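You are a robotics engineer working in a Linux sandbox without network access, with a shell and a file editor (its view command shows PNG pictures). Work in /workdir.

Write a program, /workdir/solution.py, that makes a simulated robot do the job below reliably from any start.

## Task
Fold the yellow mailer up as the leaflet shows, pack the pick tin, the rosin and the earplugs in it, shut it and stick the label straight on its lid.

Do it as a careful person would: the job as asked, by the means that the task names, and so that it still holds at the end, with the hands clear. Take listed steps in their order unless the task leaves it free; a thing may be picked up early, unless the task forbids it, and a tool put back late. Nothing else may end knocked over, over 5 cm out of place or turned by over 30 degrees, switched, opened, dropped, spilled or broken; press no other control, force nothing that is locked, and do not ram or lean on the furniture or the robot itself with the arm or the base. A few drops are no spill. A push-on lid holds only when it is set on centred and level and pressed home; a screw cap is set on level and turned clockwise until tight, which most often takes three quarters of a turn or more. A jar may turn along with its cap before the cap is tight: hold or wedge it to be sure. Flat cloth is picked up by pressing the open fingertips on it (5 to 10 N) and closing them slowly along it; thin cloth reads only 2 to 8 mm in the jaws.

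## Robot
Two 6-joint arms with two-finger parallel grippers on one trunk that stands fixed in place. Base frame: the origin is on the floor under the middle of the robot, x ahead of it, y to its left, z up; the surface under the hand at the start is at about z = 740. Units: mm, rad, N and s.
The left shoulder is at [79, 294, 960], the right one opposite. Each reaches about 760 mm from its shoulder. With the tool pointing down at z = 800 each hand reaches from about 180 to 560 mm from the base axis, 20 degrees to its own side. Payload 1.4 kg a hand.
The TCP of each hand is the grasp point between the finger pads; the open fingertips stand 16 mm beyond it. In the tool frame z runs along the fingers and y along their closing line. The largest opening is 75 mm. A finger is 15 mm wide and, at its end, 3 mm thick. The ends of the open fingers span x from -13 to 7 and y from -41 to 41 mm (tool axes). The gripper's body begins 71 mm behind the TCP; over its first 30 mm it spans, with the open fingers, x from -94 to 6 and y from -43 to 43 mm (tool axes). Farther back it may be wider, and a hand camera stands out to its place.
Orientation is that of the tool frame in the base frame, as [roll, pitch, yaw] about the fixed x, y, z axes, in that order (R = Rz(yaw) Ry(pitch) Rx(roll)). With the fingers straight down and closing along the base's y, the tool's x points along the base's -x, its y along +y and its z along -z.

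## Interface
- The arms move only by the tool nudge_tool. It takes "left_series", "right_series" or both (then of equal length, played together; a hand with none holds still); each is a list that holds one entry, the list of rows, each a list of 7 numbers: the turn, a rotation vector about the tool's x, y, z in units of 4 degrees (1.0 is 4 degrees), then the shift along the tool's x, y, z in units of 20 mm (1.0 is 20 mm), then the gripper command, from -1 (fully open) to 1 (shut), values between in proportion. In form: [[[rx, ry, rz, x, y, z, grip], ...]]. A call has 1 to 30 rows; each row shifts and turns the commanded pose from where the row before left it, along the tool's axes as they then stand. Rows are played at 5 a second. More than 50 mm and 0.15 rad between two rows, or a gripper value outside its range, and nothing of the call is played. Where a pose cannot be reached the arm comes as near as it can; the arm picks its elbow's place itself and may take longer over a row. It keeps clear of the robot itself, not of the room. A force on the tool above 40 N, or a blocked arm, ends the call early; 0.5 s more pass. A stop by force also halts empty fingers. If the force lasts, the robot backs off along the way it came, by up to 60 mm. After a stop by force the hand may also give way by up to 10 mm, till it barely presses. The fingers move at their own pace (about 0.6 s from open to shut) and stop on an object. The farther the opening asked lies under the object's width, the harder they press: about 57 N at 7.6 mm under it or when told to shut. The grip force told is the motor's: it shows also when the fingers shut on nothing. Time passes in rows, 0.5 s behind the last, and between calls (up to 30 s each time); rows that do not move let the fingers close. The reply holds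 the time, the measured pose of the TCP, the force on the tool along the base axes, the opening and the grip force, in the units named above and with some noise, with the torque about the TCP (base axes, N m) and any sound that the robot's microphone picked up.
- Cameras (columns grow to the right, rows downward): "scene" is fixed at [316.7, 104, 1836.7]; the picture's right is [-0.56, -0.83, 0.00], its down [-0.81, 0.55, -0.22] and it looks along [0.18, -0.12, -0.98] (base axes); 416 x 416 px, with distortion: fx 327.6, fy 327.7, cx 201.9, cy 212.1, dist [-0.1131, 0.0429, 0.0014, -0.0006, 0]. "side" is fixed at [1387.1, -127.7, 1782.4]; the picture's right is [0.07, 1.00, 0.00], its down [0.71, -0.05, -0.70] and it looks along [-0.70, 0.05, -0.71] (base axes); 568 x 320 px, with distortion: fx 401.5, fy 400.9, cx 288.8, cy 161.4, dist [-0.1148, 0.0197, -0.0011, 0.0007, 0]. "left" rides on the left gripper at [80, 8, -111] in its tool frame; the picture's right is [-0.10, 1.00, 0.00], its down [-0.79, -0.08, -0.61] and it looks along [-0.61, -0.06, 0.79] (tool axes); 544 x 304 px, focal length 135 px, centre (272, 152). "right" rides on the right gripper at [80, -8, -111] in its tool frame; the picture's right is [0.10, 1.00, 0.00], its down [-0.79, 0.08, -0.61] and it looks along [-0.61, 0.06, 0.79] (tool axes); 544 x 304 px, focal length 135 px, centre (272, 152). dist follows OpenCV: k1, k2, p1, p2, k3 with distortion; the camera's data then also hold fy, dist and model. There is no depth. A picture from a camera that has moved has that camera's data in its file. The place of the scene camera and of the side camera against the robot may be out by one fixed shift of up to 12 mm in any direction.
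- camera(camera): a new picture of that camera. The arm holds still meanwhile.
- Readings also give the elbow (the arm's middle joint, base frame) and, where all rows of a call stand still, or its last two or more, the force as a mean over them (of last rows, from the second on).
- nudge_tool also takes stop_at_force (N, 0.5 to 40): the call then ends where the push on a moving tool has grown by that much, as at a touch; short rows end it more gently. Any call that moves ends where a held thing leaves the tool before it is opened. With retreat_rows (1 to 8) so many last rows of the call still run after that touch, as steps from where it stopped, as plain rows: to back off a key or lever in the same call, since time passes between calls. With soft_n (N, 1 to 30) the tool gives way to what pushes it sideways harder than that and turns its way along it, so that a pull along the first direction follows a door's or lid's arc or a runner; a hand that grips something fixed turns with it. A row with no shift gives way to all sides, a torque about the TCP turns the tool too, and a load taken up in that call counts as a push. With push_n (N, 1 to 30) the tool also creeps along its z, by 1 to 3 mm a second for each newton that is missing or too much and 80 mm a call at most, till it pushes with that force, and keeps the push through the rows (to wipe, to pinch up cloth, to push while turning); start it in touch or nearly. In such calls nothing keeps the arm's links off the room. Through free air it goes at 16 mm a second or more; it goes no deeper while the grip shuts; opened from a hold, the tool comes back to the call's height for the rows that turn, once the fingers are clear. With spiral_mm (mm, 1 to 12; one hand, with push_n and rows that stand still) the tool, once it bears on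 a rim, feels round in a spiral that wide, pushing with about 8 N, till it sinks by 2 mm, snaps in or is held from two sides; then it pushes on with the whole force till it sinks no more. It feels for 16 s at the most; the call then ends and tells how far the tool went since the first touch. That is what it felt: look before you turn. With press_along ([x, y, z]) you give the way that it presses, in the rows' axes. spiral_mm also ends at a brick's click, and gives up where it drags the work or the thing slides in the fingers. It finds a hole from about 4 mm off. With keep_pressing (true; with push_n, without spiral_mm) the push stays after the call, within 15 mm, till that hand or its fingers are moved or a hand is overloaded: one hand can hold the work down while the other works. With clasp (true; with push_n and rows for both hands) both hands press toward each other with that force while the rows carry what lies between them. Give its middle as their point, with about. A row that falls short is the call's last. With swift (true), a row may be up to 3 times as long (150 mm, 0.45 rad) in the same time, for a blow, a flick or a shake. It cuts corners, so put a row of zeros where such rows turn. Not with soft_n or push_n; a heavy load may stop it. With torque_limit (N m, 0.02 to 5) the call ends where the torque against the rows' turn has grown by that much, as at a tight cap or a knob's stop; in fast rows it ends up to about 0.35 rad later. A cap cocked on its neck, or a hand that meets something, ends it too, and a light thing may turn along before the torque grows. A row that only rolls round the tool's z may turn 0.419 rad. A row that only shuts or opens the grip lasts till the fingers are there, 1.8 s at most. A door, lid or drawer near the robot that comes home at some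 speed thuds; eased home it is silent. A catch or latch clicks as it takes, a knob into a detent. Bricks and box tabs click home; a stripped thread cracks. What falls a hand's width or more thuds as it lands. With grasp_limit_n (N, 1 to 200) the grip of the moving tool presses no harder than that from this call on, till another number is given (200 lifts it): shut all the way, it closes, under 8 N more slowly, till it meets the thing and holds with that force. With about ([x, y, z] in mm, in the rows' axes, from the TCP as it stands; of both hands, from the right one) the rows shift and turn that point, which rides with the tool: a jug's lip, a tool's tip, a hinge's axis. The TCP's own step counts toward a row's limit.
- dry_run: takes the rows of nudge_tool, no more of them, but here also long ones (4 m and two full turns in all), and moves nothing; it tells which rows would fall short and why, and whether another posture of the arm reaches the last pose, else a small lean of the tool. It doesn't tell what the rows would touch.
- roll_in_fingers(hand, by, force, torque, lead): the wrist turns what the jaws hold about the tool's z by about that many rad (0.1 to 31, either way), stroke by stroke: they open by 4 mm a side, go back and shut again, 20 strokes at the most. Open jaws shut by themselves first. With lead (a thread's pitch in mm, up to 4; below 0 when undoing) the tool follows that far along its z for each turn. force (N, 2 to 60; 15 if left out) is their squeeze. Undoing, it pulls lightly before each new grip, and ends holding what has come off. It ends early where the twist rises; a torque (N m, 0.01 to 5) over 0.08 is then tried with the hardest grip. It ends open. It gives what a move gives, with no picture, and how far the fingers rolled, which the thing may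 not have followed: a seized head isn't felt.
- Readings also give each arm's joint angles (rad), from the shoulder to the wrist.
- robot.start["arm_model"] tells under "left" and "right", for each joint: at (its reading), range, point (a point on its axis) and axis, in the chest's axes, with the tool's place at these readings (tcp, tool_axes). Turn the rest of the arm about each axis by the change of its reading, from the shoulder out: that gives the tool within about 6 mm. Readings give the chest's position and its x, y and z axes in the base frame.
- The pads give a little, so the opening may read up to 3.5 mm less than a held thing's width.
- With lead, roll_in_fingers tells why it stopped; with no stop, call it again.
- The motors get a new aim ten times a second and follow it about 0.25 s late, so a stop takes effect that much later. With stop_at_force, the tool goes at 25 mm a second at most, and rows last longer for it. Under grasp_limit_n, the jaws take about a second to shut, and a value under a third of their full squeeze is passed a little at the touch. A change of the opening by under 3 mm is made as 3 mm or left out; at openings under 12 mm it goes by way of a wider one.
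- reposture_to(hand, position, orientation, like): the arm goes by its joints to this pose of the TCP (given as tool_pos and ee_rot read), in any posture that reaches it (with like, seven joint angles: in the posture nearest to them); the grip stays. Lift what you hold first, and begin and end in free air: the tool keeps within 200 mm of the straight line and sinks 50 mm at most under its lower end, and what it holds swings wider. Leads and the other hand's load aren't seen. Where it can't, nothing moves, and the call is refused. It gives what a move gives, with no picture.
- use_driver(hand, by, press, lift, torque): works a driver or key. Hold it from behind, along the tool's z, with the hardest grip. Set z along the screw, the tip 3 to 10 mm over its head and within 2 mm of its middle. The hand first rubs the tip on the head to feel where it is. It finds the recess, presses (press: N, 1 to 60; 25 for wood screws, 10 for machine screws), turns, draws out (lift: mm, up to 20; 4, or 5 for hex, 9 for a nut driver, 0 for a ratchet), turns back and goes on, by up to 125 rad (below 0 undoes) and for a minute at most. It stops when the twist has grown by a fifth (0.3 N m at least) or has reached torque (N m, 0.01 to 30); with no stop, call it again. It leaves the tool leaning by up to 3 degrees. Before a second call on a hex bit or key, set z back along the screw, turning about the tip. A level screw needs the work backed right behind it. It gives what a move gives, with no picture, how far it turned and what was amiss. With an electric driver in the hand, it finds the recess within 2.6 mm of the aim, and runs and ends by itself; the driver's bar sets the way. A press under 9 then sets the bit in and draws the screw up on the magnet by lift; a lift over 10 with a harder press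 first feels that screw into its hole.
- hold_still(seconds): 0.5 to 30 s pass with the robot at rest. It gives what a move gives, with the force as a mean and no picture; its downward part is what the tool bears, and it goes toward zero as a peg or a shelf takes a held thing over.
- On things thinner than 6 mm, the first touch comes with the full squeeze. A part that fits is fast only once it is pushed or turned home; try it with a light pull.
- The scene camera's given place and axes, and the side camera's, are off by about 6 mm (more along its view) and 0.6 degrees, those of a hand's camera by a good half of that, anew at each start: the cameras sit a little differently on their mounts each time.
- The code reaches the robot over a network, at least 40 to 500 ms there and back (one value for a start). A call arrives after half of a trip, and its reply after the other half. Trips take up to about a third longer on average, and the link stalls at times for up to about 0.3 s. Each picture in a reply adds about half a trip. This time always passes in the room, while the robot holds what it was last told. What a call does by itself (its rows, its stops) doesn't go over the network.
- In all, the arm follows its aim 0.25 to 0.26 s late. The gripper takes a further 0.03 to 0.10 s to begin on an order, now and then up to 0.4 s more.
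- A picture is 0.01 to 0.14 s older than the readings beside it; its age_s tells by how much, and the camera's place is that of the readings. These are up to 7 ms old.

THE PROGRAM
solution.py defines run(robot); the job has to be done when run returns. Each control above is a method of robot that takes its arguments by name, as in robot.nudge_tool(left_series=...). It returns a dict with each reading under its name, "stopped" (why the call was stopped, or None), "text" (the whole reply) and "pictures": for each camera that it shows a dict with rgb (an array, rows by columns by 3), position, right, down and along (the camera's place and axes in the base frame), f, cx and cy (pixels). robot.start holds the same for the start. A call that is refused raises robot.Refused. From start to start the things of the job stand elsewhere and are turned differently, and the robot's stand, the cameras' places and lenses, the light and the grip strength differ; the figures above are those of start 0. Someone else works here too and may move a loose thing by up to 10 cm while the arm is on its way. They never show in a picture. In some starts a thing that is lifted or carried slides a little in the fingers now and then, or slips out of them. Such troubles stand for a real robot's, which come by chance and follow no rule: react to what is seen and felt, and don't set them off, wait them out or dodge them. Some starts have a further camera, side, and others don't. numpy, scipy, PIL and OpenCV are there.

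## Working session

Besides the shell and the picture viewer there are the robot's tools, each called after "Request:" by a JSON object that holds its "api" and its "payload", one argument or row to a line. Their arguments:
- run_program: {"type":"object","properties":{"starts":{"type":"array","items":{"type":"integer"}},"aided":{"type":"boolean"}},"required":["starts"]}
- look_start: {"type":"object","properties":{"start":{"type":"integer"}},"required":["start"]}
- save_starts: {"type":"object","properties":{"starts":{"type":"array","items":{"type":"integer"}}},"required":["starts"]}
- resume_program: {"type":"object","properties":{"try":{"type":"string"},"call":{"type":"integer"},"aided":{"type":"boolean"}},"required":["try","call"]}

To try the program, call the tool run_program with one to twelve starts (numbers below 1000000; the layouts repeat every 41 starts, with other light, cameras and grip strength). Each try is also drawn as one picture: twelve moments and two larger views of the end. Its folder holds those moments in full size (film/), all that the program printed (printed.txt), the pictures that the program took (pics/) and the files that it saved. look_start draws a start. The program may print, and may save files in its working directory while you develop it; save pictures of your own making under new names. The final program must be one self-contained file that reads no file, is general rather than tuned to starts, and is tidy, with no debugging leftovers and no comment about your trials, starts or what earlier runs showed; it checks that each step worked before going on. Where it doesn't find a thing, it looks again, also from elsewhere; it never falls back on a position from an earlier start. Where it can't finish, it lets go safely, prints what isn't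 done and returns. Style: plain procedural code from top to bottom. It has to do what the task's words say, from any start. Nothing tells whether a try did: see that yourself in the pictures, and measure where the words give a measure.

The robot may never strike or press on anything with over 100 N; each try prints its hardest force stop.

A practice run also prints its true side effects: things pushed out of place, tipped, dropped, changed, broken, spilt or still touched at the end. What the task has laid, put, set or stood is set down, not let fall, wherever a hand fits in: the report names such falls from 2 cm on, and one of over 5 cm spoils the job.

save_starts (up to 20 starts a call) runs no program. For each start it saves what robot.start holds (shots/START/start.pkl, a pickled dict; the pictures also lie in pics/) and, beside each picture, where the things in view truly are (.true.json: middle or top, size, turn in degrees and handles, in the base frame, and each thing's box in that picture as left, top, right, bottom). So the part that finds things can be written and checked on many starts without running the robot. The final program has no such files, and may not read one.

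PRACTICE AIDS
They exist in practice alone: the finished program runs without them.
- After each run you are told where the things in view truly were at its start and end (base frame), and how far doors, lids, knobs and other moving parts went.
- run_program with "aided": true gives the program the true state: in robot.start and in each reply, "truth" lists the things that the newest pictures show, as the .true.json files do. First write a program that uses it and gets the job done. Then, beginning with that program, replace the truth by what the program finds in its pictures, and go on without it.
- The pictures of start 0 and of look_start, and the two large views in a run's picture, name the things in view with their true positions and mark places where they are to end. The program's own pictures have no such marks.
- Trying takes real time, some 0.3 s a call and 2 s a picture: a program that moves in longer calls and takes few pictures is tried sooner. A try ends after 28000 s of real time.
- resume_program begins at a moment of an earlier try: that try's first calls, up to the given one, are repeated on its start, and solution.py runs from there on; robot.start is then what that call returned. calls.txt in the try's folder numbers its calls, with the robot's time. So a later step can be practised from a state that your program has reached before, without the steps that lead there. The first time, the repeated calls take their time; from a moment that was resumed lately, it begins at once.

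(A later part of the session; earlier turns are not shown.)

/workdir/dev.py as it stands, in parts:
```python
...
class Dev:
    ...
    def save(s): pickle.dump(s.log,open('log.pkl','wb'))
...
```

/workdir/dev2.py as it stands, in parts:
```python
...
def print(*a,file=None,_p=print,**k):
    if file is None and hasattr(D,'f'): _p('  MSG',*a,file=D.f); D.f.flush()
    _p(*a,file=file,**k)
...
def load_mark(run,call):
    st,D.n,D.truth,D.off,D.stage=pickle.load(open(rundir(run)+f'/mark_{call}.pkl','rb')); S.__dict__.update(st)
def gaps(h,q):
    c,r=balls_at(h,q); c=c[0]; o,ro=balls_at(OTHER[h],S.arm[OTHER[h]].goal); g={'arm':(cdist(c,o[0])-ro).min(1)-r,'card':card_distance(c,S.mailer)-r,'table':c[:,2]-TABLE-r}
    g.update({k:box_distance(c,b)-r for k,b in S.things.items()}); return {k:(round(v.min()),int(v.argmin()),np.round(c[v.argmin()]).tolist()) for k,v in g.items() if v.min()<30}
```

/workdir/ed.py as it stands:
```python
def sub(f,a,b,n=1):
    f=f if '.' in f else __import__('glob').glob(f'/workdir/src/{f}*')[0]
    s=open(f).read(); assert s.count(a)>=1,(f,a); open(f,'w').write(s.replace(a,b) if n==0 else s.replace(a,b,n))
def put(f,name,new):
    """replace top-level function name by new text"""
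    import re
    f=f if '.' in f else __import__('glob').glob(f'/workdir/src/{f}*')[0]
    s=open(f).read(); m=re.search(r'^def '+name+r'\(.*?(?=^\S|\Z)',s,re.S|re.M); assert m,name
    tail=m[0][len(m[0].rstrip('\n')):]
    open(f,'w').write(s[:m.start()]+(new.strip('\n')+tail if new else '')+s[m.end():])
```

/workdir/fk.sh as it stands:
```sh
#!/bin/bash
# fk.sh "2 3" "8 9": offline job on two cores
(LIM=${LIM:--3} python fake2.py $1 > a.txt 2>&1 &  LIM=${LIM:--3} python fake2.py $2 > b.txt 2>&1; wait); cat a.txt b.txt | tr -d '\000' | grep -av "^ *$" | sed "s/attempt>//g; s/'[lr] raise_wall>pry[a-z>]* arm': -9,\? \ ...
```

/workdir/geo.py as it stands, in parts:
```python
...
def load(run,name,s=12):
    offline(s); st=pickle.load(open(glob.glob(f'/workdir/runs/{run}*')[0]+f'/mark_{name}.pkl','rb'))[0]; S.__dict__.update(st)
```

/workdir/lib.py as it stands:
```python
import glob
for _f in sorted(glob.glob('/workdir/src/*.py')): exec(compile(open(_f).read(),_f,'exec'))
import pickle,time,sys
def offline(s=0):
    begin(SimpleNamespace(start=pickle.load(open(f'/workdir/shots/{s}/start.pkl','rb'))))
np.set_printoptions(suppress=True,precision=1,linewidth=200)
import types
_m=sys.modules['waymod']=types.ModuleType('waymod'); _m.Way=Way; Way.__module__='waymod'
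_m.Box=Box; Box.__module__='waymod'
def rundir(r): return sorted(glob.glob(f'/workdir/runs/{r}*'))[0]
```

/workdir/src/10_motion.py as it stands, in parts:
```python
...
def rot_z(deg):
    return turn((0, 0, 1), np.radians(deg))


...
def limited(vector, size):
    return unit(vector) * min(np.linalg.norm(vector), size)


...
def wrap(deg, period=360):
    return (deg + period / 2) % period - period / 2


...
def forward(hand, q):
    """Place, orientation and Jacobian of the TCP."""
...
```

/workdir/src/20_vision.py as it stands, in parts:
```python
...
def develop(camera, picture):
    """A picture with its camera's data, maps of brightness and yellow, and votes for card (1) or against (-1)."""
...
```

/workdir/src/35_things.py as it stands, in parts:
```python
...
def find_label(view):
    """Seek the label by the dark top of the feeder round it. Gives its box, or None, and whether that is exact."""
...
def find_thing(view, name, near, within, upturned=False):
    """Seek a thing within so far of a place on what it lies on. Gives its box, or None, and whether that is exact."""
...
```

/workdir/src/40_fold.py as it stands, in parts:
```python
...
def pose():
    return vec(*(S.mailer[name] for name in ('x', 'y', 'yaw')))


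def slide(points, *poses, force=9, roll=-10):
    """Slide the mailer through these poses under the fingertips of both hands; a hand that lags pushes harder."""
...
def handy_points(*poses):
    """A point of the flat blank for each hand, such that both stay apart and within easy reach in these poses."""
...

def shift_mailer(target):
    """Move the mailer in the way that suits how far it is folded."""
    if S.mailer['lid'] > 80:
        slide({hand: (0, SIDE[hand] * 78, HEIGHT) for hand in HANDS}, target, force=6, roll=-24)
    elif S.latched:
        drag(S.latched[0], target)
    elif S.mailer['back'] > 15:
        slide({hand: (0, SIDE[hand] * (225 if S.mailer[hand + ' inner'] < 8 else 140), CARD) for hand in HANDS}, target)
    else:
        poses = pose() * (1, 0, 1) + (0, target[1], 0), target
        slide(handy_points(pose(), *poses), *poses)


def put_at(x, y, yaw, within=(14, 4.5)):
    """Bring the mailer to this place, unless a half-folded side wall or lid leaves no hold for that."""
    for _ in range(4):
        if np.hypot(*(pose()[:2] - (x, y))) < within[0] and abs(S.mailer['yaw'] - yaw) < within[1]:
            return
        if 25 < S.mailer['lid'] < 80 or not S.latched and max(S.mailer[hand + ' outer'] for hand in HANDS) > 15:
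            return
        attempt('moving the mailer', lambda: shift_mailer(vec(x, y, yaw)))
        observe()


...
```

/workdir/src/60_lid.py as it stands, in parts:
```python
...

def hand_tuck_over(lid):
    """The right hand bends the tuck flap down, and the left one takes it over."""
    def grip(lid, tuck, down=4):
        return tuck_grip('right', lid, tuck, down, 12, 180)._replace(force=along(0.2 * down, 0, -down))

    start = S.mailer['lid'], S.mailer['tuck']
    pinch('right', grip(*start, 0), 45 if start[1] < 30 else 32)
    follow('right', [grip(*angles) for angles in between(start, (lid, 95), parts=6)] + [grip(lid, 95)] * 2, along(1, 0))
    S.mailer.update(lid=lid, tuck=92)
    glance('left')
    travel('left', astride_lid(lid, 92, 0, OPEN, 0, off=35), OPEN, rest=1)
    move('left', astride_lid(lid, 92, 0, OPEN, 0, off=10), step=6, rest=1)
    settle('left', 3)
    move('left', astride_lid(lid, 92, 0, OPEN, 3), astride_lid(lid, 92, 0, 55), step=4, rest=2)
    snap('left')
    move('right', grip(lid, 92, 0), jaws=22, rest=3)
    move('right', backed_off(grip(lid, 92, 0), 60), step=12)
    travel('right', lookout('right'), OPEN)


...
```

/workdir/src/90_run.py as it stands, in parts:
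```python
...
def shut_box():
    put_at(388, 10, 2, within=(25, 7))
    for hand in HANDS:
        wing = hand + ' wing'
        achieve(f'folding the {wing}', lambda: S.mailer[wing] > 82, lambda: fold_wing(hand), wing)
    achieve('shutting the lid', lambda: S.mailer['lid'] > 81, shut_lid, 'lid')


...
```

View /workdir/runs/094_start66/film.png

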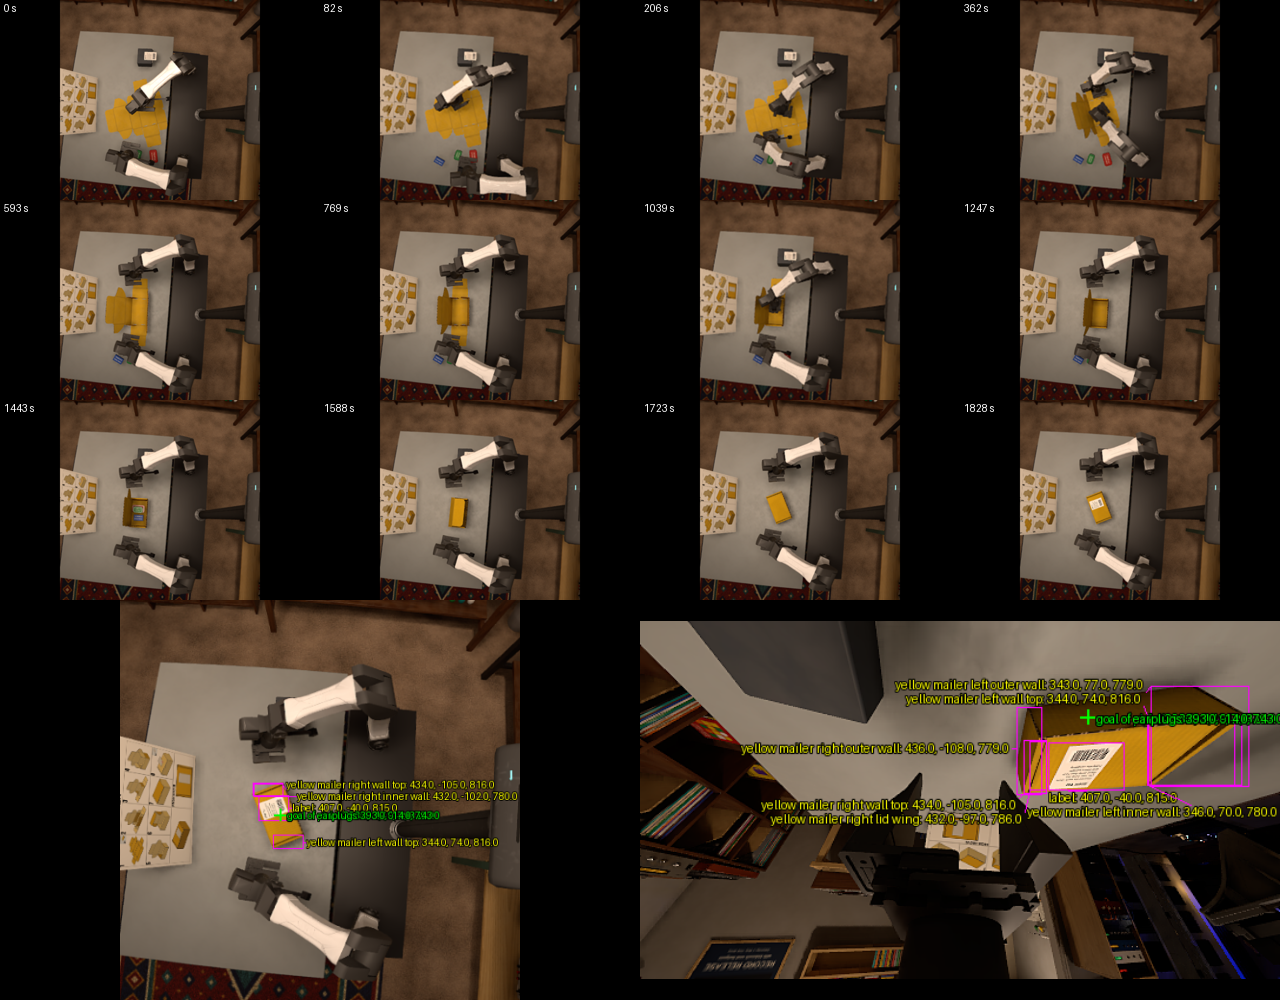

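```bash
cd /workdir && cat tr.py; python tr.py 094_start44 132 145 | cut -c1-250; echo; python tr.py 094_start56 113 126 | cut -c1-250
```

```text
"""tr.py run a b [creases]: per-call trace (tip in the true mailer's frame, miss to goal, force)"""
exec(open('/workdir/dev2.py').read())
T,S.arm=pickle.load(open(rundir(sys.argv[1])+'/trace.pkl','rb')); a,b=map(int,sys.argv[2:4]); prev=None
I=lambda v:','.join(str(int(round(x))) for x in v)
for e in T:
    if a<=e['n']<=b:
        m=e['m']; R=rot_z(-m['yaw']); o=vec(m['x'],m['y'],TABLE); out=[str(e['n']),'>'.join(e['st'].split('>')[1:3] or [e['st']])[:30].ljust(30),f"({m['x']:.0f},{m['y']:.0f},{m['yaw']:.0f})"+(f"t{e['tilt']}" if e['tilt'] else '')+(f"z{e['z']-741:.0f}" if e['z']>742 else '')]
        out+=[f'{AB(k)}{m[k]:.0f}' for k in CREASES if (abs(m[k]-prev['m'][k])>1.5 if prev else abs(m[k])>3)]
        for h in HANDS:
            d=e[h]
            if prev is None or np.abs(d['q']-prev[h]['q']).max()>.002 or abs(d['o']-prev[h]['o'])>1:
                t,r,_=forward(h,d['q']); g,gr,_=forward(h,d['goal']); p=t+r@TIP
                out.append(f"| {h[0]} {I(R@(p-o))} e{I(R@(p-g-gr@TIP))} r{np.degrees(np.linalg.norm(to_vector(r@gr.T))):.0f} F{I(-R@d['f'])} o{d['o']:.0f}")
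        print(*out,file=sys.stdout); prev=e
132 raise_wall:267>put_at:182      (464,-33,-22) | l -123,93,3 e3,1,-2 r1 F-4,-2,-6 o0 | r -35,-170,4 e0,-3,-4 r1 F3,-1,-9 o0
133 raise_wall:267>put_at:182      (461,-32,-20) | l -124,89,4 e6,2,-2 r1 F-5,-2,-6 o0 | r -37,-170,3 e-3,0,-4 r0 F4,0,-9 o0
134 raise_wall:267>put_at:182      (455,-30,-17) | l -127,80,3 e3,-4,-2 r1 F-5,-1,-7 o0 | r -35,-170,3 e-3,1,-4 r1 F3,-2,-6 o0
135 raise_wall:267>put_at:182      (451,-27,-14) | l -131,79,3 e1,-2,-2 r1 F-3,-1,-7 o0 | r -35,-171,4 e-3,4,-3 r1 F4,-1,-6 o0
136 raise_wall:267>put_at:182      (447,-25,-11) | l -135,79,3 e-1,1,-3 r0 F-6,-1,-8 o0 | r -33,-171,4 e-1,5,-4 r1 F3,-2,-6 o0
137 raise_wall:267>put_at:182      (443,-24,-8) | l -138,79,3 e-1,3,-3 r1 F-5,-1,-8 o0 | r -32,-173,4 e1,5,-4 r1 F6,-1,-6 o0
138 raise_wall:267>put_at:182      (438,-24,-4) | l -139,82,3 e-2,3,-2 r1 F-5,-1,-7 o0 | r -33,-172,4 e3,4,-4 r1 F4,-2,-6 o0
139 raise_wall:267>put_at:182      (434,-23,-2) | l -142,79,3 e-1,4,-3 r1 F-5,-1,-7 o0 | r -32,-174,4 e2,3,-4 r1 F4,-1,-7 o0
140 raise_wall:267>put_at:182      (431,-24,-0) | l -144,79,3 e2,4,-3 r1 F-2,-4,-8 o0 | r -31,-173,4 e2,2,-4 r1 F5,-2,-9 o0
141 raise_wall:267>put_at:182      (427,-25,2) | l -145,78,3 e5,4,-2 r2 F-3,-4,-11 o0 | r -31,-172,4 e0,1,-3 r1 F6,1,-8 o0
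142 raise_wall:267>put_at:182      (423,-25,4) | l -149,73,3 e5,0,-3 r3 F-1,1,0 o0 | r -33,-170,5 e-4,1,-2 r2 F0,0,-1 o0
143 raise_wall:267>put_at:182      (423,-25,4) | l -148,71,3 e1,-2,0 r1 F-1,0,-2 o14 | r -33,-170,5 e1,0,0 r0 F0,0,0 o0
144 raise_wall:267>put_at:182      (423,-25,4) | l -147,78,56 e-3,1,-2 r1 F1,1,1 o14
145 raise_wall:267>put_at:182      (423,-27,5) | l -145,82,56 e-3,1,-2 r1 F1,0,1 o14 | r -36,-165,6 e-1,3,1 r1 F0,0,-1 o14

113 raise_wall:267>put_at:182      (365,53,-29) | l -45,194,1 e2,2,-2 r0 F-6,-3,-6 o0 | r -26,-111,4 e1,-3,-4 r1 F2,0,-12 o0
114 raise_wall:267>put_at:182      (363,54,-25) | l -46,193,1 e-2,2,-2 r0 F-6,-1,-6 o0 | r -25,-110,4 e0,-2,-4 r1 F2,2,-7 o0
115 raise_wall:267>put_at:182      (363,54,-22) | l -49,192,0 e-1,1,-2 r1 F-5,-1,-7 o0 | r -25,-110,4 e-1,-2,-4 r0 F3,1,-6 o0
116 raise_wall:267>put_at:182      (363,54,-19) | l -53,191,1 e-2,1,-2 r1 F-5,-3,-6 o0 | r -23,-110,4 e-1,-1,-4 r0 F3,2,-7 o0
117 raise_wall:267>put_at:182      (364,55,-16) | l -55,189,1 e0,1,-2 r1 F-4,-2,-7 o0 | r -21,-110,4 e0,0,-4 r0 F4,1,-5 o0
118 raise_wall:267>put_at:182      (364,55,-12) | l -57,189,1 e-3,2,-1 r1 F-5,-2,-7 o0 | r -20,-109,5 e1,2,-3 r1 F4,2,-6 o0
119 raise_wall:267>put_at:182      (365,55,-9) | l -58,188,1 e1,1,-1 r1 F-4,-2,-6 o0 | r -19,-110,4 e2,2,-4 r0 F3,0,-6 o0
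120 raise_wall:267>put_at:182      (365,55,-6) | l -63,187,1 e-1,1,-1 r0 F-4,-2,-8 o0 | r -17,-109,4 e2,3,-4 r0 F5,2,-7 o0
121 raise_wall:267>put_at:182      (365,54,-3) | l -64,187,1 e1,2,-1 r1 F-4,-1,-6 o0 | r -17,-109,4 e1,2,-4 r0 F3,1,-6 o0
122 raise_wall:267>put_at:182      (365,54,-0) | l -67,186,1 e1,1,-1 r1 F-6,-2,-7 o0 | r -17,-110,4 e-1,1,-4 r0 F4,1,-7 o0
123 raise_wall:267>put_at:182      (365,53,2) | l -80,183,1 e-6,0,-2 r1 F0,-1,-1 o0 | r -16,-109,5 e-3,2,-3 r1 F0,0,0 o0
124 raise_wall:267>put_at:182      (365,53,2) | l -79,181,1 e1,-2,0 r1 F-1,1,-1 o14 | r -15,-109,5 e1,0,0 r0 F0,0,0 o0
125 raise_wall:267>put_at:182      (365,53,2) | l -82,186,56 e-3,0,0 r1 F0,1,2 o14
126 raise_wall:267>put_at:182      (366,51,3) | l -79,190,57 e-1,0,1 r0 F0,0,1 o14 | r -19,-103,7 e0,4,2 r1 F0,0,-1 o14
```

```bash
cd /workdir && python tr.py 094_start66 697 775 | cut -c1-170 | sed 's/hand_tuck_over/hto/; s/shut_lid/sl/'
```

```text
698 sl:125>hto:78 (391,10,3) front90 back90 lid5 tuck101 LFE90 LBE90 LW92 LO90 LR86 LI94 RFE90 RBE90 RW97 RO90 RR85 RI94 | l 28,1,191 e2,0,6 r1 F-1,0,-3 
699 sl:125>hto:79 (391,10,3) RW85 | l 28,2,190 e2,0,5 r1 F0,1,-4 o55 | r -15,-120,177 e-1,1,0 r1 F-2,0,2 o22
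700 sl:125>hto:80 (391,10,3) | l 27,2,189 e1,0,4 r1 F0,0,-4 o55 | r -5,-215,160 e0,1,0 r0 F1,1,2 o75
701 sl:126>fold_tuck:88      (391,10,3) tuck113 | l 26,5,177 e0,4,-6 r1 F1,0,-4 o55 | r -5,-215,161 e0,1,1 r0 F0,1,2 o75
702 sl:126>fold_tuck:88      (391,10,3) tuck122 | l 27,6,166 e-1,5,-12 r2 F1,0,-2 o55
703 sl:126>fold_tuck:88      (391,10,3) tuck126 | l 27,6,163 e0,5,-10 r2 F0,1,-4 o50
705 sl:127>swing_lid:99      (385,9,3) lid34 tuck135 RW88 | l -1,1,121 e13,0,14 r4 F1,-2,-6 o51 | r 1,-214,161 e1,1,1 r0 F0,0,0 o75
706 sl:127>swing_lid:103     (385,8,3) lid39 | l -5,1,115 e13,0,16 r4 F2,-1,-8 o51
707 sl:127>swing_lid:103     (386,8,3) lid41 | l -5,-1,113 e14,-2,19 r5 F3,-2,-7 o51
708 sl:127>swing_lid:103     (386,8,3) | l -5,0,113 e14,-1,19 r5 F3,-3,-10 o51 | r 0,-212,162 e1,1,2 r0 F1,-1,1 o75
710 sl:127>swing_lid:103     (385,8,2) | l -4,2,112 e16,0,18 r5 F-1,1,-7 o51
711 sl:127>swing_lid:103     (385,8,-0) lid45 | l -5,1,109 e16,0,19 r6 F4,-3,-10 o51
713 sl:127>swing_lid:103     (385,8,-0) | l -6,1,109 e17,0,19 r6 F2,0,-8 o51
714 sl:127>swing_lid:103     (386,8,-1) lid47 | l -7,1,107 e17,0,20 r6 F3,-1,-11 o51
716 sl:127>swing_lid:109     (390,9,-3) tuck100 | l -16,0,99 e-6,1,-8 r2 F2,-1,-9 o75 | r 20,-212,162 e2,1,2 r0 F0,0,1 o75
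717 sl:127>swing_lid:109     (385,10,-2) lid21 tuck64 | l -13,0,199 e-2,1,0 r0 F0,0,1 o75 | r 21,-213,163 e2,1,3 r0 F0,1,1 o75
718 withdraw:72                    (385,10,-2) | l -12,0,200 e0,0,1 r0 F0,0,2 o75
719 withdraw:76                    (385,11,-2) | l -28,25,241 e0,0,3 r0 F-1,0,2 o75
720 withdraw:72                    (385,11,-2)
721 attempt:81><lambda             (385,11,-2) | l 8,185,178 e9,-27,18 r13 F1,0,0 o75 | r 21,-214,163 e0,1,0 r0 F1,1,0 o75
722 attempt:81><lambda             (385,11,-2) | l -1,214,160 e0,2,0 r0 F1,-1,0 o75 | r 22,-214,163 e0,0,0 r0 F0,1,1 o75
723 attempt:81><lambda             (385,11,-2) | r 15,-218,159 e-1,0,-1 r0 F-2,-1,-2 o75
727 sl:123>observe:25        (385,11,-2) | l -2,216,160 e-1,2,0 r0 F-1,0,0 o75
728 sl:123>observe:25        (385,11,-2) | r 15,-215,159 e-1,0,-1 r0 F-1,1,0 o75
732 sl:125>hto:69 (385,11,-2) | l -2,217,160 e-1,2,0 r0 F1,0,1 o75 | r -40,-111,181 e-2,0,-3 r1 F0,1,2 o32
733 sl:125>hto:69 (385,11,-2) | l -2,217,160 e-1,2,0 r0 F0,0,0 o75 | r -34,-97,183 e0,1,-1 r0 F1,1,0 o32
734 sl:125>hto:69 (385,11,-2) RW91 | r -26,-61,185 e1,0,2 r1 F1,1,-1 o32
735 sl:125>hto:69 (385,8,-2)t1z3 lid22 tuck67 | r -28,-57,187 e0,2,3 r1 F1,0,-2 o2
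736 sl:125>hto:70 (388,8,-0)t2z4 lid26 | r -32,-56,182 e-1,2,2 r2 F1,1,-3 o2
737 sl:125>hto:70 (390,7,-0)t3z5 lid28 | r -36,-55,179 e-4,1,1 r2 F1,0,-4 o2
738 sl:125>hto:70 (391,7,1)t3z6 tuck72 | r -36,-54,177 e-4,2,2 r2 F2,1,-3 o2
739 sl:125>hto:70 (392,5,1)t3z7 tuck76 | r -36,-53,175 e-4,2,2 r2 F1,0,-4 o2
740 sl:125>hto:70 (393,5,2)t4z7 tuck81 | r -35,-52,173 e-3,3,4 r2 F3,-1,-4 o2
741 sl:125>hto:70 (397,4,2)t4z9 lid31 tuck83 | r -36,-51,170 e-2,2,3 r2 F3,0,-5 o2
742 sl:125>hto:70 (398,4,2)t5z9 | r -35,-50,171 e0,3,4 r2 F3,-1,-4 o2
743 sl:125>hto:70 (398,4,2)t5z9
745 sl:125>hto:73 (398,4,2)t4z9 | l 10,5,206 e-1,0,0 r0 F2,0,0 o75 | r -34,-50,171 e0,3,4 r2 F3,-1,-4 o2
746 sl:125>hto:74 (398,4,2)t4z9 | l 16,3,187 e-4,-1,4 r1 F1,0,-3 o75 | r -34,-50,170 e0,3,3 r2 F2,-1,-3 o2
747 sl:125>hto:75 (398,4,2)t4z9 | l 17,3,187 e-3,-1,4 r1 F2,-1,-3 o75 | r -34,-50,170 e0,3,3 r2 F4,-1,-3 o2
748 sl:125>hto:75 (399,4,2)t5z9 | l 15,2,185 e-4,-2,3 r1 F2,-1,-3 o75 | r -35,-50,170 e0,3,3 r2 F2,0,-3 o2
749 sl:125>hto:75 (399,4,2)t5z10 | l 15,2,184 e-4,-2,2 r1 F3,-1,-3 o75 | r -35,-50,170 e0,3,3 r2 F2,-1,-3 o2
750 sl:125>hto:76 (420,-1,-1)t5z10 lid38 tuck76 | l -13,9,176 e-4,0,1 r1 F0,0,-4 o55 | r -47,-49,165 e6,1,-2 r1 F1,0,-1 o2
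752 sl:125>hto:78 (424,5,-1) lid30 tuck84 | l -13,9,172 e0,6,-3 r2 F-1,0,-2 o55 | r -39,-61,169 e0,1,0 r0 F2,0,-1 o22
753 sl:125>hto:79 (424,5,-1) | l -14,8,172 e0,5,-3 r2 F-1,0,-1 o55 | r -47,-120,165 e1,0,0 r0 F-1,0,0 o22
754 sl:125>hto:80 (424,5,-1) | l -13,8,171 e0,5,-3 r2 F0,0,-2 o55 | r -14,-214,159 e0,0,-1 r0 F1,0,3 o75
755 sl:126>fold_tuck:88      (424,5,-1) lid32 tuck93 | l -13,11,160 e0,8,-12 r3 F0,0,-2 o55 | r -14,-214,159 e0,0,-1 r0 F0,0,1 o75
756 sl:126>fold_tuck:88      (424,5,-1) lid35 tuck98 | l -12,12,153 e-1,9,-15 r3 F0,0,-4 o55
757 sl:126>fold_tuck:88      (424,5,-1) tuck104 | l -11,12,150 e0,9,-14 r3 F1,0,-2 o51 | r -14,-213,160 e0,0,0 r0 F1,0,1 o75
759 sl:126>fold_tuck:88      (442,3,-2) tuck110 | l -8,12,148 e-4,8,-14 r3 F4,0,-2 o48 | r -28,-211,160 e0,0,0 r0 F0,0,1 o75
761 sl:126>fold_tuck:88      (458,-0,-1) tuck120 | l -2,10,146 e-2,6,-13 r2 F5,1,-2 o45
763 sl:126>fold_tuck:88      (472,-2,-1) tuck126 | l 1,10,146 e0,8,-12 r2 F3,0,-2 o43
765 sl:127>swing_lid:99      (476,-3,-0) lid62 | l -24,7,107 e4,5,2 r1 F-1,-1,-2 o43
766 sl:127>swing_lid:103     (476,-3,-0) lid67 | l -26,6,99 e4,4,2 r1 F-1,-1,-3 o43
767 sl:127>swing_lid:103     (477,-3,-0) lid71 | l -27,6,96 e4,3,4 r1 F0,-1,-3 o43
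768 sl:127>swing_lid:103     (477,-3,-0) | l -28,6,94 e3,3,2 r1 F1,-1,-4 o43
770 sl:128                   (480,-7,-0) lid76 tuck101 | l -38,8,99 e5,3,0 r1 F1,0,-3 o74 | r -72,-201,162 e1,1,2 r0 F0,0,1 o75
772 sl:131                   (480,-7,-0) lid91 tuck88 | l -47,6,78 e0,1,1 r0 F1,0,-13 o74
773 sl:133                   (480,-7,-0) | l -48,5,78 e-1,0,1 r0 F1,0,-14 o74 | r -71,-200,162 e2,1,2 r0 F0,0,1 o75
774 sl:134                   (480,-7,-0) | l -12,7,138 e-1,2,0 r0 F1,-1,0 o74
775 attempt:81><lambda             (480,-7,-0) | l -53,217,161 e-2,0,1 r0 F-2,0,0 o74
```

```bash
cd /workdir && cat > t.py <<'E'
exec(open('/workdir/dev2.py').read())
import glob
for d in sorted(glob.glob('runs/08[579]_*')+glob.glob('runs/09[04]_*')):
    try: T,_=pickle.load(open(d+'/trace.pkl','rb'))
    except Exception: continue
    i=0; out=[]
    while i<len(T):
        if 'hand_tuck_over' in T[i]['st'] and T[i]['m']:
            j=i
            while j<len(T) and 'shut_lid' in T[j]['st']: j+=1
            seg=T[i:j]; sw=[e for e in seg if 'swing_lid' in e['st']]; pre=[e for e in seg if 'fold_tuck' in e['st']]
            a=seg[0]['m']; b=(pre or seg)[-1]['m']
            out.append(f"W{a['left wing']:.0f},{a['right wing']:.0f}>{b['left wing']:.0f},{b['right wing']:.0f} l{b['lid']:.0f} t{b['tuck']:.0f} -> {sw[0]['m']['lid'] if sw else 0:.0f} {max(e['m']['lid'] for e in seg):.0f} dx{seg[-1]['m']['x']-a['x']:.0f}")
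            i=j
        else: i+=1
    if out: print(d[5:].replace('_start',':'),' | '.join(out),file=sys.stdout)
E
python t.py
```

```text
089:13 W88,94>88,94 l11 t118 -> 46 91 dx4
089:15 W89,90>88,90 l6 t121 -> 43 91 dx5
089:16 W97,89>96,89 l15 t114 -> 66 92 dx32
089:18 W91,88>91,88 l9 t115 -> 47 91 dx5
089:19 W91,92>91,92 l11 t120 -> 48 91 dx7
089:3 W89,90>89,90 l19 t120 -> 49 91 dx12
089:30 W92,88>92,88 l6 t122 -> 45 91 dx-2
089:38 W94,89>94,89 l6 t123 -> 44 91 dx-2
089:4 W90,91>90,91 l8 t121 -> 33 46 dx-2 | W90,91>90,91 l35 t119 -> 62 91 dx106
089:8 W89,88>89,88 l10 t122 -> 45 91 dx7
089:9 W91,89>91,89 l8 t117 -> 46 91 dx4
090:20 W89,88>89,88 l8 t121 -> 43 91 dx2
090:21 W88,93>88,93 l11 t118 -> 47 91 dx5
090:23 W88,86>88,86 l14 t111 -> 50 91 dx5
090:24 W95,92>95,92 l11 t115 -> 57 91 dx12
090:27 W90,92>90,92 l6 t128 -> 37 91 dx3
090:28 W88,89>88,89 l9 t115 -> 44 91 dx-4
090:31 W91,89>91,89 l9 t122 -> 47 83 dx9
090:32 W90,89>90,89 l10 t116 -> 50 91 dx8
090:34 W88,88>88,88 l9 t120 -> 48 91 dx4
090:35 W90,94>90,94 l10 t122 -> 48 91 dx3
090:37 W92,93>92,93 l9 t115 -> 39 91 dx-8
094:39 W90,92>90,92 l9 t126 -> 47 91 dx-4
094:41 W89,88>89,88 l8 t116 -> 44 91 dx-0
094:42 W88,89>88,89 l11 t116 -> 50 91 dx16
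094:44 W90,89>90,89 l10 t120 -> 46 91 dx3
094:45 W89,89>89,89 l11 t122 -> 46 91 dx4
094:47 W90,93>90,93 l9 t119 -> 49 91 dx8
094:49 W85,94>85,94 l11 t112 -> 41 91 dx-3
094:50 W93,89>93,89 l21 t114 -> 52 91 dx19
094:54 W91,93>91,93 l8 t120 -> 46 91 dx-2
094:56 W89,92>89,92 l8 t120 -> 48 91 dx5
094:57 W92,90>92,89 l8 t120 -> 47 91 dx1
094:66 W92,92>92,85 l6 t126 -> 34 48 dx2 | W91,88>91,92 l35 t126 -> 62 91 dx95
```

```bash
cd /workdir && grep -h MSG runs/08[579]_*/out.txt runs/09[04]_*/out.txt | cut -c1-75 | sort | uniq -c | sort -rn; grep -h '^  !' runs/089_*/out.txt runs/09[04]_*/out.txt | grep -v click | sed -E 's/:[0-9]+//g; s/^  ! [0-9]+ //; s/attempt>//g; s/row [0-9]+//g' | cut -c1-130 | sort | uniq -c | sort -rn
cat > t.py <<'E'
exec(open('/workdir/dev2.py').read())
import glob
for d in sorted(glob.glob('runs/09[04]_*')):
    T,S.arm=pickle.load(open(d+'/trace.pkl','rb')); out=[]; seg=[]
    for e in T+[dict(st='')]:
        if 'slide' in e['st'] and 'press' not in e['st'] and 'let_go' not in e['st'] and e['m']: seg.append(e)
        elif seg:
            def loc(e,h):
                m=e['m']; t,r,_=forward(h,e[h]['q']); return (rot_z(-m['yaw'])@(t+r@TIP-(m['x'],m['y'],TABLE)))[:2]
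            a,b=seg[0],seg[-1]
            if a['m']['back']<15: out.append(f"dyaw{b['m']['yaw']-a['m']['yaw']:.0f} d{np.hypot(b['m']['x']-a['m']['x'],b['m']['y']-a['m']['y']):.0f} slip {np.linalg.norm(loc(a,'left')-loc(b,'left')):.0f},{np.linalg.norm(loc(a,'right')-loc(b,'right')):.0f}")
            seg=[]
    print(d[5:].replace('_start',':'),' | '.join(out),file=sys.stdout)
E
python t.py
```

```text
      6   MSG shutting the lid: the tuck flap has slipped
      5   MSG raising the front wall: a pose was out of reach
      5   MSG folding the left side: the inner wall does not roll in
      4   MSG packing the pick tin: the pick tin is not in the fingers
      3   MSG shutting the lid: the lid does not go down
      3   MSG shutting the lid: the fingers missed the card
      3   MSG packing the rosin: the rosin is not in the fingers
      2   MSG straightening the front wall: a pose was out of reach
      2   MSG packing the earplugs: the earplugs is not in the fingers
      2   MSG moving the mailer: stopped in row 2 (left hand): the force on the too
      2   MSG folding the right side: the inner wall does not roll in
      2   MSG folding in the right front ear: stopped in row 4 (right hand): the fo
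      1   MSG sticking the label on: a pose was out of reach
      1   MSG shutting the lid: the right hand cannot reach [519.  16. 912.]
      1   MSG raising the back wall: a pose was out of reach
      1   MSG moving the mailer: stopped in row 1 (left hand): the force on the too
      1   MSG folding in the right front ear: stopped in row 5 (right hand): the fo
      1   MSG folding in the right front ear: stopped in row 3 (right hand): the fo
      7 fold_side>latch stopped in  (right hand): the force on the tool passed its limit at 40 N (the reading []
      4 fold_side>latch stopped in  (left hand): the force on the tool passed its limit at 40 N (the readings []
      3 raise_wall  ["right hand out of reach, approached as far as the arm can:  (: the arm can't take that pose from this posture; short
      2 straighten>travel  ["left hand out of reach, approached as far as the arm can:  (: the arm would meet the robot's body; short by 1
      2 raise_wall>put_at><lambda>>shift_mailer>slide>together stopped in  (left hand): the force on the tool passed its limit at 40 N (th
      1 stick_label>peel_label>travel>go  ["right hand out of reach, approached as far as the arm can:  (: the arm would meet the robot's 
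      1 stick_label>lay_label>hold>press>travel  ['left hand out of reach, approached as far as the arm can:  (: the arm would meet the ot
      1 raise_wall  ["left hand out of reach, approached as far as the arm can:  (: the arm can't take that pose from this posture; short 
      1 put_at><lambda>>shift_mailer>drag stopped in  (left hand): the force on the tool passed its limit at 40 N (the readings []
      1 fold_side>latch stopped in  (right hand): the arm was blocked (hand on something outside); the comma []
      1 fold_side>latch  ['right hand out of reach, approached as far as the arm can:  (: the arm would meet the other arm; short by 11.0 
      1 fold_ear>put_at><lambda>>shift_mailer>slide>together  ['the left forearm leant on something, up to 7 N']
      1 fold_ear>put_at><lambda>>shift_mailer>slide>press>together  ['the left forearm leant on something, up to 8 N']
      1 fold_ear>bend_over stopped in  (right hand): the force on the tool passed its limit at 40 N (the reading []
090:20 dyaw40 d16 slip 29,22 | dyaw7 d5 slip 9,19
090:21 dyaw31 d69 slip 33,17 | dyaw4 d15 slip 19,3 | dyaw3 d7 slip 10,7
090:23 dyaw9 d56 slip 17,7 | dyaw1 d6 slip 5,4
090:24 dyaw25 d17 slip 14,33 | dyaw7 d7 slip 8,15
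090:25 dyaw-1 d6 slip 12,2
090:27 dyaw36 d8 slip 37,34 | dyaw6 d3 slip 13,27 | dyaw3 d6 slip 8,10 | dyaw1 d2 slip 6,9
090:28 dyaw-10 d88 slip 27,36 | dyaw7 d25 slip 8,15
090:31 dyaw0 d93 slip 12,27 | dyaw3 d10 slip 4,4
090:32 dyaw-13 d54 slip 17,10 | dyaw-1 d4 slip 5,3
090:34 dyaw-6 d93 slip 16,20 | dyaw-1 d13 slip 4,3
090:35 dyaw-4 d148 slip 51,37 | dyaw-4 d20 slip 16,4
090:37 dyaw12 d38 slip 11,56 | dyaw10 d17 slip 6,8
094:39 dyaw-26 d9 slip 37,14 | dyaw-6 d9 slip 21,4 | dyaw-3 d4 slip 11,3
094:41 dyaw2 d51 slip 7,7
094:42 dyaw36 d84 slip 21,22 | dyaw8 d18 slip 11,4
094:44 dyaw25 d136 slip 41,24 | dyaw10 d33 slip 13,3
094:45 dyaw-11 d64 slip 8,20 | dyaw-2 d7 slip 3,5
094:47 dyaw-16 d72 slip 18,10 | dyaw-2 d6 slip 6,4
094:49 dyaw30 d109 slip 40,17 | dyaw11 d35 slip 14,5
094:50 dyaw-3 d78 slip 15,16 | dyaw-1 d4 slip 2,2
094:54 dyaw-23 d104 slip 30,11 | dyaw-1 d11 slip 9,5
094:56 dyaw39 d2 slip 46,16 | dyaw6 d6 slip 8,36 | dyaw4 d7 slip 17,9
094:57 dyaw34 d70 slip 18,41 | dyaw6 d9 slip 18,5 | dyaw4 d1 slip 7,9
094:66 
```

```bash
cd /workdir && grep -H "leant" runs/08[1-9]_*/out.txt runs/09*/out.txt | cut -c1-200; grep -H "meet the other" runs/089*/out.txt runs/09*/out.txt | cut -c1-260
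```

```text
runs/085_start2/out.txt:  ! 232 attempt:79>raise_wall:279  ['the right forearm leant on something, up to 7 N']
runs/087_start30/out.txt:  ! 211 attempt:79>raise_wall:279  ['the right forearm leant on something, up to 6 N']
runs/090_start25/out.txt:  ! 222 attempt:79>fold_ear:314>put_at:175>attempt:79><lambda>:175>shift_mailer:162>slide:106>press:43>together:34  ['the left forearm leant on something, up to 8 N']
runs/090_start25/out.txt:  ! 223 attempt:79>fold_ear:314>put_at:175>attempt:79><lambda>:175>shift_mailer:162>slide:116>together:34  ['the left forearm leant on something, up to 7 N']
runs/090_start24/out.txt:  ! 628 attempt:79>fold_side:416>latch:397  ['right hand out of reach, approached as far as the arm can: row 6 (row 6: the arm would meet the other arm; short by 3.0 mm and 0.0 rad)', 'heard: click, click']
runs/090_start24/out.txt:  ! 873 attempt:79>stick_label:67>lay_label:53>hold:47>press:40>travel:123  ['left hand out of reach, approached as far as the arm can: row 8 (row 8: the arm would meet the other arm; short by 8.0 mm and 0.035 rad)']
runs/090_start28/out.txt:  ! 501 attempt:79>fold_side:416>latch:397  ['right hand out of reach, approached as far as the arm can: row 5 (row 5: the arm would meet the other arm; short by 11.0 mm and 0.035 rad)']
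```

```bash
cd /workdir && python tr.py 090_start25 216 228 | cut -c1-200; cat > t.py <<'E'
exec(open('/workdir/dev2.py').read())
import glob
def at(run,n):
    T,arms=pickle.load(open(f'runs/{run}/trace.pkl','rb'))
    ms=sorted(int(f.split('_')[-1][:-4]) for f in glob.glob(f'runs/{run}/mark_*.pkl')); load_mark(run,max(m for m in ms if m<n))
    e=[e for e in T if e['n']==n][0]; S.mailer=e['m']
    for h in HANDS: S.arm[h].goal=e[h]['q']; S.arm[h].opening=e[h]['o']
    print(run,n,e['st'][-30:],{h:gaps(h,S.arm[h].goal) for h in HANDS},file=sys.stdout)
at('090_start25',222); at('090_start25',223); at('087_start30',211)
for r,n in (('090_start28',500),('090_start28',501),('094_start39',577),('094_start39',578),('094_start41',469),('094_start41',470),('094_start41',471),('094_start54',516),('094_start54',517),('090_start24',873)): at(r,n)
E
python t.py
```

```text
219 fold_ear:314>put_at:175        (370,7,31) front83 back74 LBE10 LW-15 RFE-5 | l 1,223,37 e-1,1,-1 r1 F-1,0,-2 o0 | r -103,-198,162 e-1,1,2 r0 F-1,1,0 o75
220 fold_ear:314>put_at:175        (370,7,31) | r 2,-230,39 e1,-2,1 r1 F6,-2,0 o0
221 fold_ear:314>put_at:175        (370,7,31) | l 3,222,13 e2,0,0 r0 F1,-1,0 o0 | r 0,-229,14 e-1,-1,1 r0 F0,-1,0 o0
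222 fold_ear:314>put_at:175        (370,6,31) | l 11,218,5 e9,-4,2 r2 F3,-1,-9 o0 | r -1,-229,-4 e-3,-2,-7 r1 F1,-1,-8 o0
223 fold_ear:314>put_at:175        (370,7,30) | l 19,219,4 e6,-2,-4 r2 F1,1,-5 o0 | r -8,-230,-3 e-1,-1,-3 r0 F-6,1,-8 o0
224 fold_ear:314>put_at:175        (371,8,27) | l 21,221,4 e6,2,-5 r2 F0,1,-3 o0 | r -9,-232,-2 e1,-1,-2 r1 F-6,0,-7 o0
225 fold_ear:314>put_at:175        (370,8,25) | l 25,219,4 e1,3,-5 r1 F4,-1,-4 o0 | r -14,-233,-3 e0,-1,-3 r1 F-5,1,-5 o0
226 fold_ear:314>put_at:175        (369,7,22) | l 23,221,4 e-6,5,-5 r2 F5,0,-4 o0 | r -15,-233,-2 e-2,-1,-2 r0 F-5,1,-6 o0
227 fold_ear:314>put_at:175        (372,7,19) | l 29,219,4 e-2,2,-5 r0 F4,-1,-5 o0 | r -18,-233,-2 e-2,-2,-2 r1 F-5,1,-6 o0
228 fold_ear:314>put_at:175        (374,6,16) | l 33,217,4 e0,0,-4 r0 F4,-2,-5 o0 | r -18,-233,-2 e1,-2,-2 r1 F-4,1,-6 o0
090_start25 222 slide:106>press:43>together:34 {'left': {'card': (-7, 15, [409.0, 227.0, 897.0]), 'table': (2, 17, [266.0, 200.0, 748.0])}, 'right': {'card': (-7, 18, [489.0, -193.0, 740.0]), 'table': (-6, 18, [489.0, -193.0, 740.0])}}
090_start25 223 iler:162>slide:116>together:34 {'left': {'card': (-2, 15, [403.0, 230.0, 912.0]), 'table': (2, 17, [276.0, 207.0, 748.0])}, 'right': {'card': (-7, 17, [479.0, -195.0, 741.0]), 'table': (-5, 18, [480.0, -199.0, 741.0])}}
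087_start30 211 attempt:79>raise_wall:279 {'left': {}, 'right': {'card': (19, 18, [379.0, -181.0, 818.0]), 'table': (26, 38, [408.0, -284.0, 779.0]), 'feeder': (12, 15, [461.0, -339.0, 865.0]), 'label': (24, 15, [461.0, -339.0, 865.0])}}
090_start28 500 mpt:79>fold_side:416>latch:398 {'left': {'arm': (4, 37, [392.0, -17.0, 853.0]), 'card': (-3, 18, [395.0, 26.0, 746.0]), 'table': (0, 18, [395.0, 26.0, 746.0])}, 'right': {'arm': (4, 46, [396.0, -49.0, 859.0]), 'card': (-9, 26, [415.0, -109.0, 814.0]), 'table': (14, 17, [414.0, -94.0, 760.0])}}
090_start28 501 mpt:79>fold_side:416>latch:397 {'left': {'arm': (4, 37, [392.0, -17.0, 853.0]), 'card': (-3, 18, [395.0, 26.0, 746.0]), 'table': (0, 18, [395.0, 26.0, 746.0])}, 'right': {'arm': (4, 46, [398.0, -48.0, 862.0]), 'card': (-8, 26, [418.0, -109.0, 818.0]), 'table': (17, 17, [417.0, -94.0, 763.0])}}
094_start39 577 mpt:81>fold_side:429>latch:407 {'left': {'arm': (8, 37, [396.0, -8.0, 858.0]), 'card': (2, 51, [349.0, 72.0, 826.0]), 'table': (5, 18, [401.0, 34.0, 751.0])}, 'right': {'arm': (8, 46, [399.0, -45.0, 864.0]), 'card': (-7, 26, [417.0, -102.0, 816.0]), 'table': (17, 17, [416.0, -88.0, 763.0])}}
094_start39 578 mpt:81>fold_side:429>latch:406 {'left': {'arm': (8, 38, [376.0, -8.0, 857.0]), 'card': (2, 51, [354.0, 73.0, 829.0]), 'table': (9, 18, [408.0, 35.0, 755.0])}, 'right': {'arm': (8, 50, [386.0, -43.0, 858.0]), 'card': (-7, 28, [395.0, -101.0, 814.0]), 'table': (26, 17, [423.0, -81.0, 772.0])}}
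094_start41 469 mpt:81>fold_side:429>latch:406 {'left': {'arm': (9, 38, [373.0, -18.0, 848.0]), 'card': (-2, 18, [403.0, 25.0, 747.0]), 'table': (1, 18, [403.0, 25.0, 747.0])}, 'right': {'arm': (9, 50, [382.0, -55.0, 853.0]), 'card': (-9, 24, [420.0, -107.0, 798.0]), 'table': (19, 17, [420.0, -90.0, 765.0])}}
094_start41 470 mpt:81>fold_side:429>latch:407 {'left': {'arm': (10, 38, [375.0, -19.0, 851.0]), 'card': (0, 18, [406.0, 23.0, 749.0]), 'table': (3, 18, [406.0, 23.0, 749.0])}, 'right': {'arm': (10, 50, [385.0, -56.0, 853.0]), 'card': (-8, 28, [395.0, -113.0, 807.0]), 'table': (20, 17, [422.0, -91.0, 766.0])}}
094_start41 471 mpt:81>fold_side:429>latch:407 {'left': {'arm': (11, 38, [374.0, -18.0, 848.0]), 'card': (-2, 18, [405.0, 25.0, 747.0]), 'table': (1, 18, [405.0, 25.0, 747.0])}, 'right': {'arm': (11, 50, [385.0, -56.0, 853.0]), 'card': (-8, 28, [395.0, -113.0, 807.0]), 'table': (20, 17, [422.0, -91.0, 766.0])}}
094_start54 516 mpt:81>fold_side:429>latch:404 {'left': {'arm': (28, 47, [381.0, 56.0, 858.0]), 'card': (-8, 20, [417.0, 82.0, 782.0]), 'table': (21, 17, [419.0, 101.0, 767.0])}, 'right': {'arm': (28, 37, [380.0, -1.0, 855.0]), 'card': (0, 18, [394.0, -44.0, 749.0]), 'table': (3, 18, [394.0, -44.0, 749.0])}}
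094_start54 517 mpt:81>fold_side:429>latch:406 {'left': {'arm': (21, 47, [384.0, 49.0, 858.0]), 'card': (-5, 20, [419.0, 80.0, 784.0]), 'table': (24, 18, [421.0, 82.0, 770.0])}, 'right': {'arm': (21, 37, [382.0, -0.0, 859.0]), 'card': (4, 17, [393.0, -42.0, 753.0]), 'table': (7, 17, [393.0, -42.0, 753.0])}}
090_start24 873 53>hold:47>press:40>travel:123 {'left': {}, 'right': {'card': (9, 18, [365.0, -55.0, 828.0])}}
```

```bash
cd /workdir && python - <<'E'
from ed import *
sub('40','''        poses = pose() * (1, 0, 1) + (0, target[1], 0), target
        slide(handy_points(pose(), *poses), *poses)
''','''        poses = short_stroke(target)
        slide(handy_points(pose(), *poses), *poses)
''')
sub('40','''def shift_mailer(target):''','''def short_stroke(target):
    """The next poses of the flat blank, first sideways and then round; short, as the fingertips creep over the card."""
    aside = pose() + (0, np.clip(target[1] - S.mailer['y'], -110, 110), 0)
    left = 130 - abs(aside[1] - S.mailer['y'])
    return [aside] if left < 60 else [aside, aside + limited((target - aside) * (1, 1, 4), left) / (1, 1, 4)]


def shift_mailer(target):''')
sub('40','''leaves no hold for that."""
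    for _ in range(4):''','''leaves no hold for that."""
    for _ in range(6):''')
E
timeout 570 ./fk.sh "3 8 15 35 27" "1 13 16 39 37"
```

```text
3 [385.   0.] end call 505 t 1211  
     {pushes: 3, l make_room>push_item>hold STRETCH: 19, l make_room>push_item STRETCH: 38, raise_wall>pinch SLACK: 5, fold_ear>bend_over SLACK: 5}
8 [385.   0.] end call 503 t 1206  
     {pushes: 3, raise_wall>pinch SLACK: 5, fold_ear>bend_over SLACK: 5}
15 [368.  50.] end call 509 t 1220  
     {pushes: 3, raise_wall>put_at SLACK: 7, }
35 [345.   0.] end call 501 t 1215  
     {pushes: 3, make_room>push_item>hold SLACK: 23, make_room>push_item SLACK: 23, raise_wall>put_at SLACK: 5, raise_wall>pinch SLACK: 5, fold_ear>bend_over SLACK: 5, stick_label>peel_label SLACK: 21}
27 [366.  48.] end call 507 t 1214  
     {pushes: 3, make_room>push_item>hold SLACK: 6, make_room>push_item SLACK: 6, raise_wall>put_at SLACK: 6, }
1 [385.  23.] end call 501 t 1194  
     {pushes: 3, raise_wall>put_at SLACK: 6, raise_wall>pinch SLACK: 17, raise_wall SLACK: 4, shut_lid>hand_tuck_over SLACK: 5}
13 [345.   0.] end call 490 t 1182  
     {pushes: 3, raise_wall>put_at SLACK: 9, raise_wall>pinch SLACK: 5, fold_ear>bend_over SLACK: 5}
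16 [380.   0.] end call 504 t 1208  
     {pushes: 3, raise_wall>put_at SLACK: 7, raise_wall>pinch SLACK: 5, fold_ear>bend_over SLACK: 5}
39 [345.  14.] end call 489 t 1184  
     {pushes: 3, make_room>push_item>hold SLACK: 12, make_room>push_item SLACK: 12, fold_ear>bend_over SLACK: 5}
37 [345.   0.] end call 478 t 1166  
     {pushes: 3, make_room>push_item>hold SLACK: 16, make_room>push_item SLACK: 16, raise_wall>pinch SLACK: 5, fold_ear>bend_over SLACK: 5, stick_label>peel_label SLACK: 6}
```

```bash
cd /workdir && cat lib.py | head -40; cat build.py; cat > t.py <<'E'
exec(open('/workdir/dev2.py').read())
import glob
from PIL import Image
ims=[]
for d in sorted(glob.glob('runs/09[04]_*')):
    L=pickle.load(open(d+'/log.pkl','rb')); es=[e for e in L if e['by']=='peel_label']
    if not es: continue
    e=es[0]; prev=[x for x in L if x['n']<e['n']][-1]; out=[]
    for x in (prev,e):
        S.arm,S.reading,S.mailer=x['arm'],x['reading'],x['mailer']; v=develop(x['cam'],x['pic']); b,ex=find_label(v); out.append((b,ex))
    (a,_),(b,ex)=out
    c,ex2=find_thing(v,'label',a.middle,100)
    print(d[5:],ex,None if b is None else (np.round(b.middle-a.middle,1)[:2],round(b.yaw-a.yaw,1)),ex2,None if c is None else (np.round(c.middle-a.middle,1)[:2],round(wrap(c.yaw-a.yaw,180),1)),file=sys.stdout)
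    ims.append(np.hstack([x['pic']['rgb'] for x in es[:2]]))
Image.fromarray(np.vstack(ims[:3])).save('v/m.png')
E
python t.py
```

```text
import glob
for _f in sorted(glob.glob('/workdir/src/*.py')): exec(compile(open(_f).read(),_f,'exec'))
import pickle,time,sys
def offline(s=0):
    begin(SimpleNamespace(start=pickle.load(open(f'/workdir/shots/{s}/start.pkl','rb'))))
np.set_printoptions(suppress=True,precision=1,linewidth=200)
import types
_m=sys.modules['waymod']=types.ModuleType('waymod'); _m.Way=Way; Way.__module__='waymod'
_m.Box=Box; Box.__module__='waymod'
def rundir(r): return sorted(glob.glob(f'/workdir/runs/{r}*'))[0]
import glob
s=''.join(open(f).read() for f in sorted(glob.glob('/workdir/src/*.py')))
s=''.join(l for l in s.splitlines(True) if not l.strip().startswith("snap('"))
open('/workdir/final.py','w').write(s); print(s.count('\n'),'lines; longest',max(map(len,s.split('\n'))))
090_start20 True (array([0.2, 1.1]), np.float64(-0.0)) True (array([0.2, 1.1]), np.float64(-0.0))
090_start21 True (array([-1. , -5.8]), np.float64(0.3)) True (array([-1. , -5.8]), np.float64(0.3))
090_start23 True (array([-4.8,  4.3]), np.float64(0.3)) True (array([-4.8,  4.3]), np.float64(0.3))
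090_start24 True (array([-1. ,  4.4]), np.float64(0.2)) True (array([-0.9,  4.4]), np.float64(0.1))
090_start27 True (array([ 2.2, -3.5]), np.float64(0.4)) True (array([ 2.2, -3.5]), np.float64(0.4))
090_start28 True (array([-1. ,  2.6]), np.float64(0.1)) True (array([-1. ,  2.6]), np.float64(0.1))
090_start31 True (array([-2.5,  0.3]), np.float64(-0.1)) True (array([-2.5,  0.3]), np.float64(-0.1))
090_start32 True (array([3.4, 1.4]), np.float64(0.1)) True (array([3.4, 1.4]), np.float64(0.1))
090_start34 True (array([-3.4,  1.8]), np.float64(-0.1)) True (array([-3.4,  1.8]), np.float64(-0.1))
090_start35 True (array([ 2.7, -1.2]), np.float64(0.2)) True (array([ 2.7, -1.2]), np.float64(0.2))
090_start37 True (array([0.1, 0.7]), np.float64(0.1)) True (array([0.1, 0.7]), np.float64(0.1))
094_start39 True (array([2.2, 2.1]), np.float64(0.2)) True (array([2.2, 2.1]), np.float64(0.2))
094_start41 True (array([-4. ,  4.2]), np.float64(-0.0)) True (array([-4. ,  4.2]), np.float64(0.0))
094_start42 True (array([ 1.8, -0.3]), np.float64(-0.1)) True (array([ 1.8, -0.3]), np.float64(-0.1))
094_start44 True (array([ 1.3, -3. ]), np.float64(0.1)) True (array([ 1.3, -3. ]), np.float64(0.1))
094_start45 True (array([-0.4, -0.2]), np.float64(0.1)) True (array([-0.4, -0.2]), np.float64(0.1))
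094_start47 True (array([ 2.4, -5. ]), np.float64(-0.2)) True (array([ 2.4, -4.9]), np.float64(-0.1))
094_start49 True (array([-0.3, -2.5]), np.float64(-0.3)) True (array([-0.3, -2.5]), np.float64(-0.3))
094_start50 True (array([ 1.4, -1.5]), np.float64(-0.0)) True (array([ 1.4, -1.5]), np.float64(0.0))
094_start54 True (array([-1.1,  0.8]), np.float64(0.0)) True (array([-1.1,  0.8]), np.float64(0.1))
094_start56 True (array([-2.2,  2.4]), np.float64(0.0)) True (array([-2.2,  2.4]), np.float64(0.0))
094_start57 True (array([-3. ,  4.6]), np.float64(0.0)) True (array([-3. ,  4.6]), np.float64(-0.0))
094_start66 True (array([ 1.7, -3.8]), np.float64(0.3)) True (array([ 1.7, -3.8]), np.float64(0.3))
```

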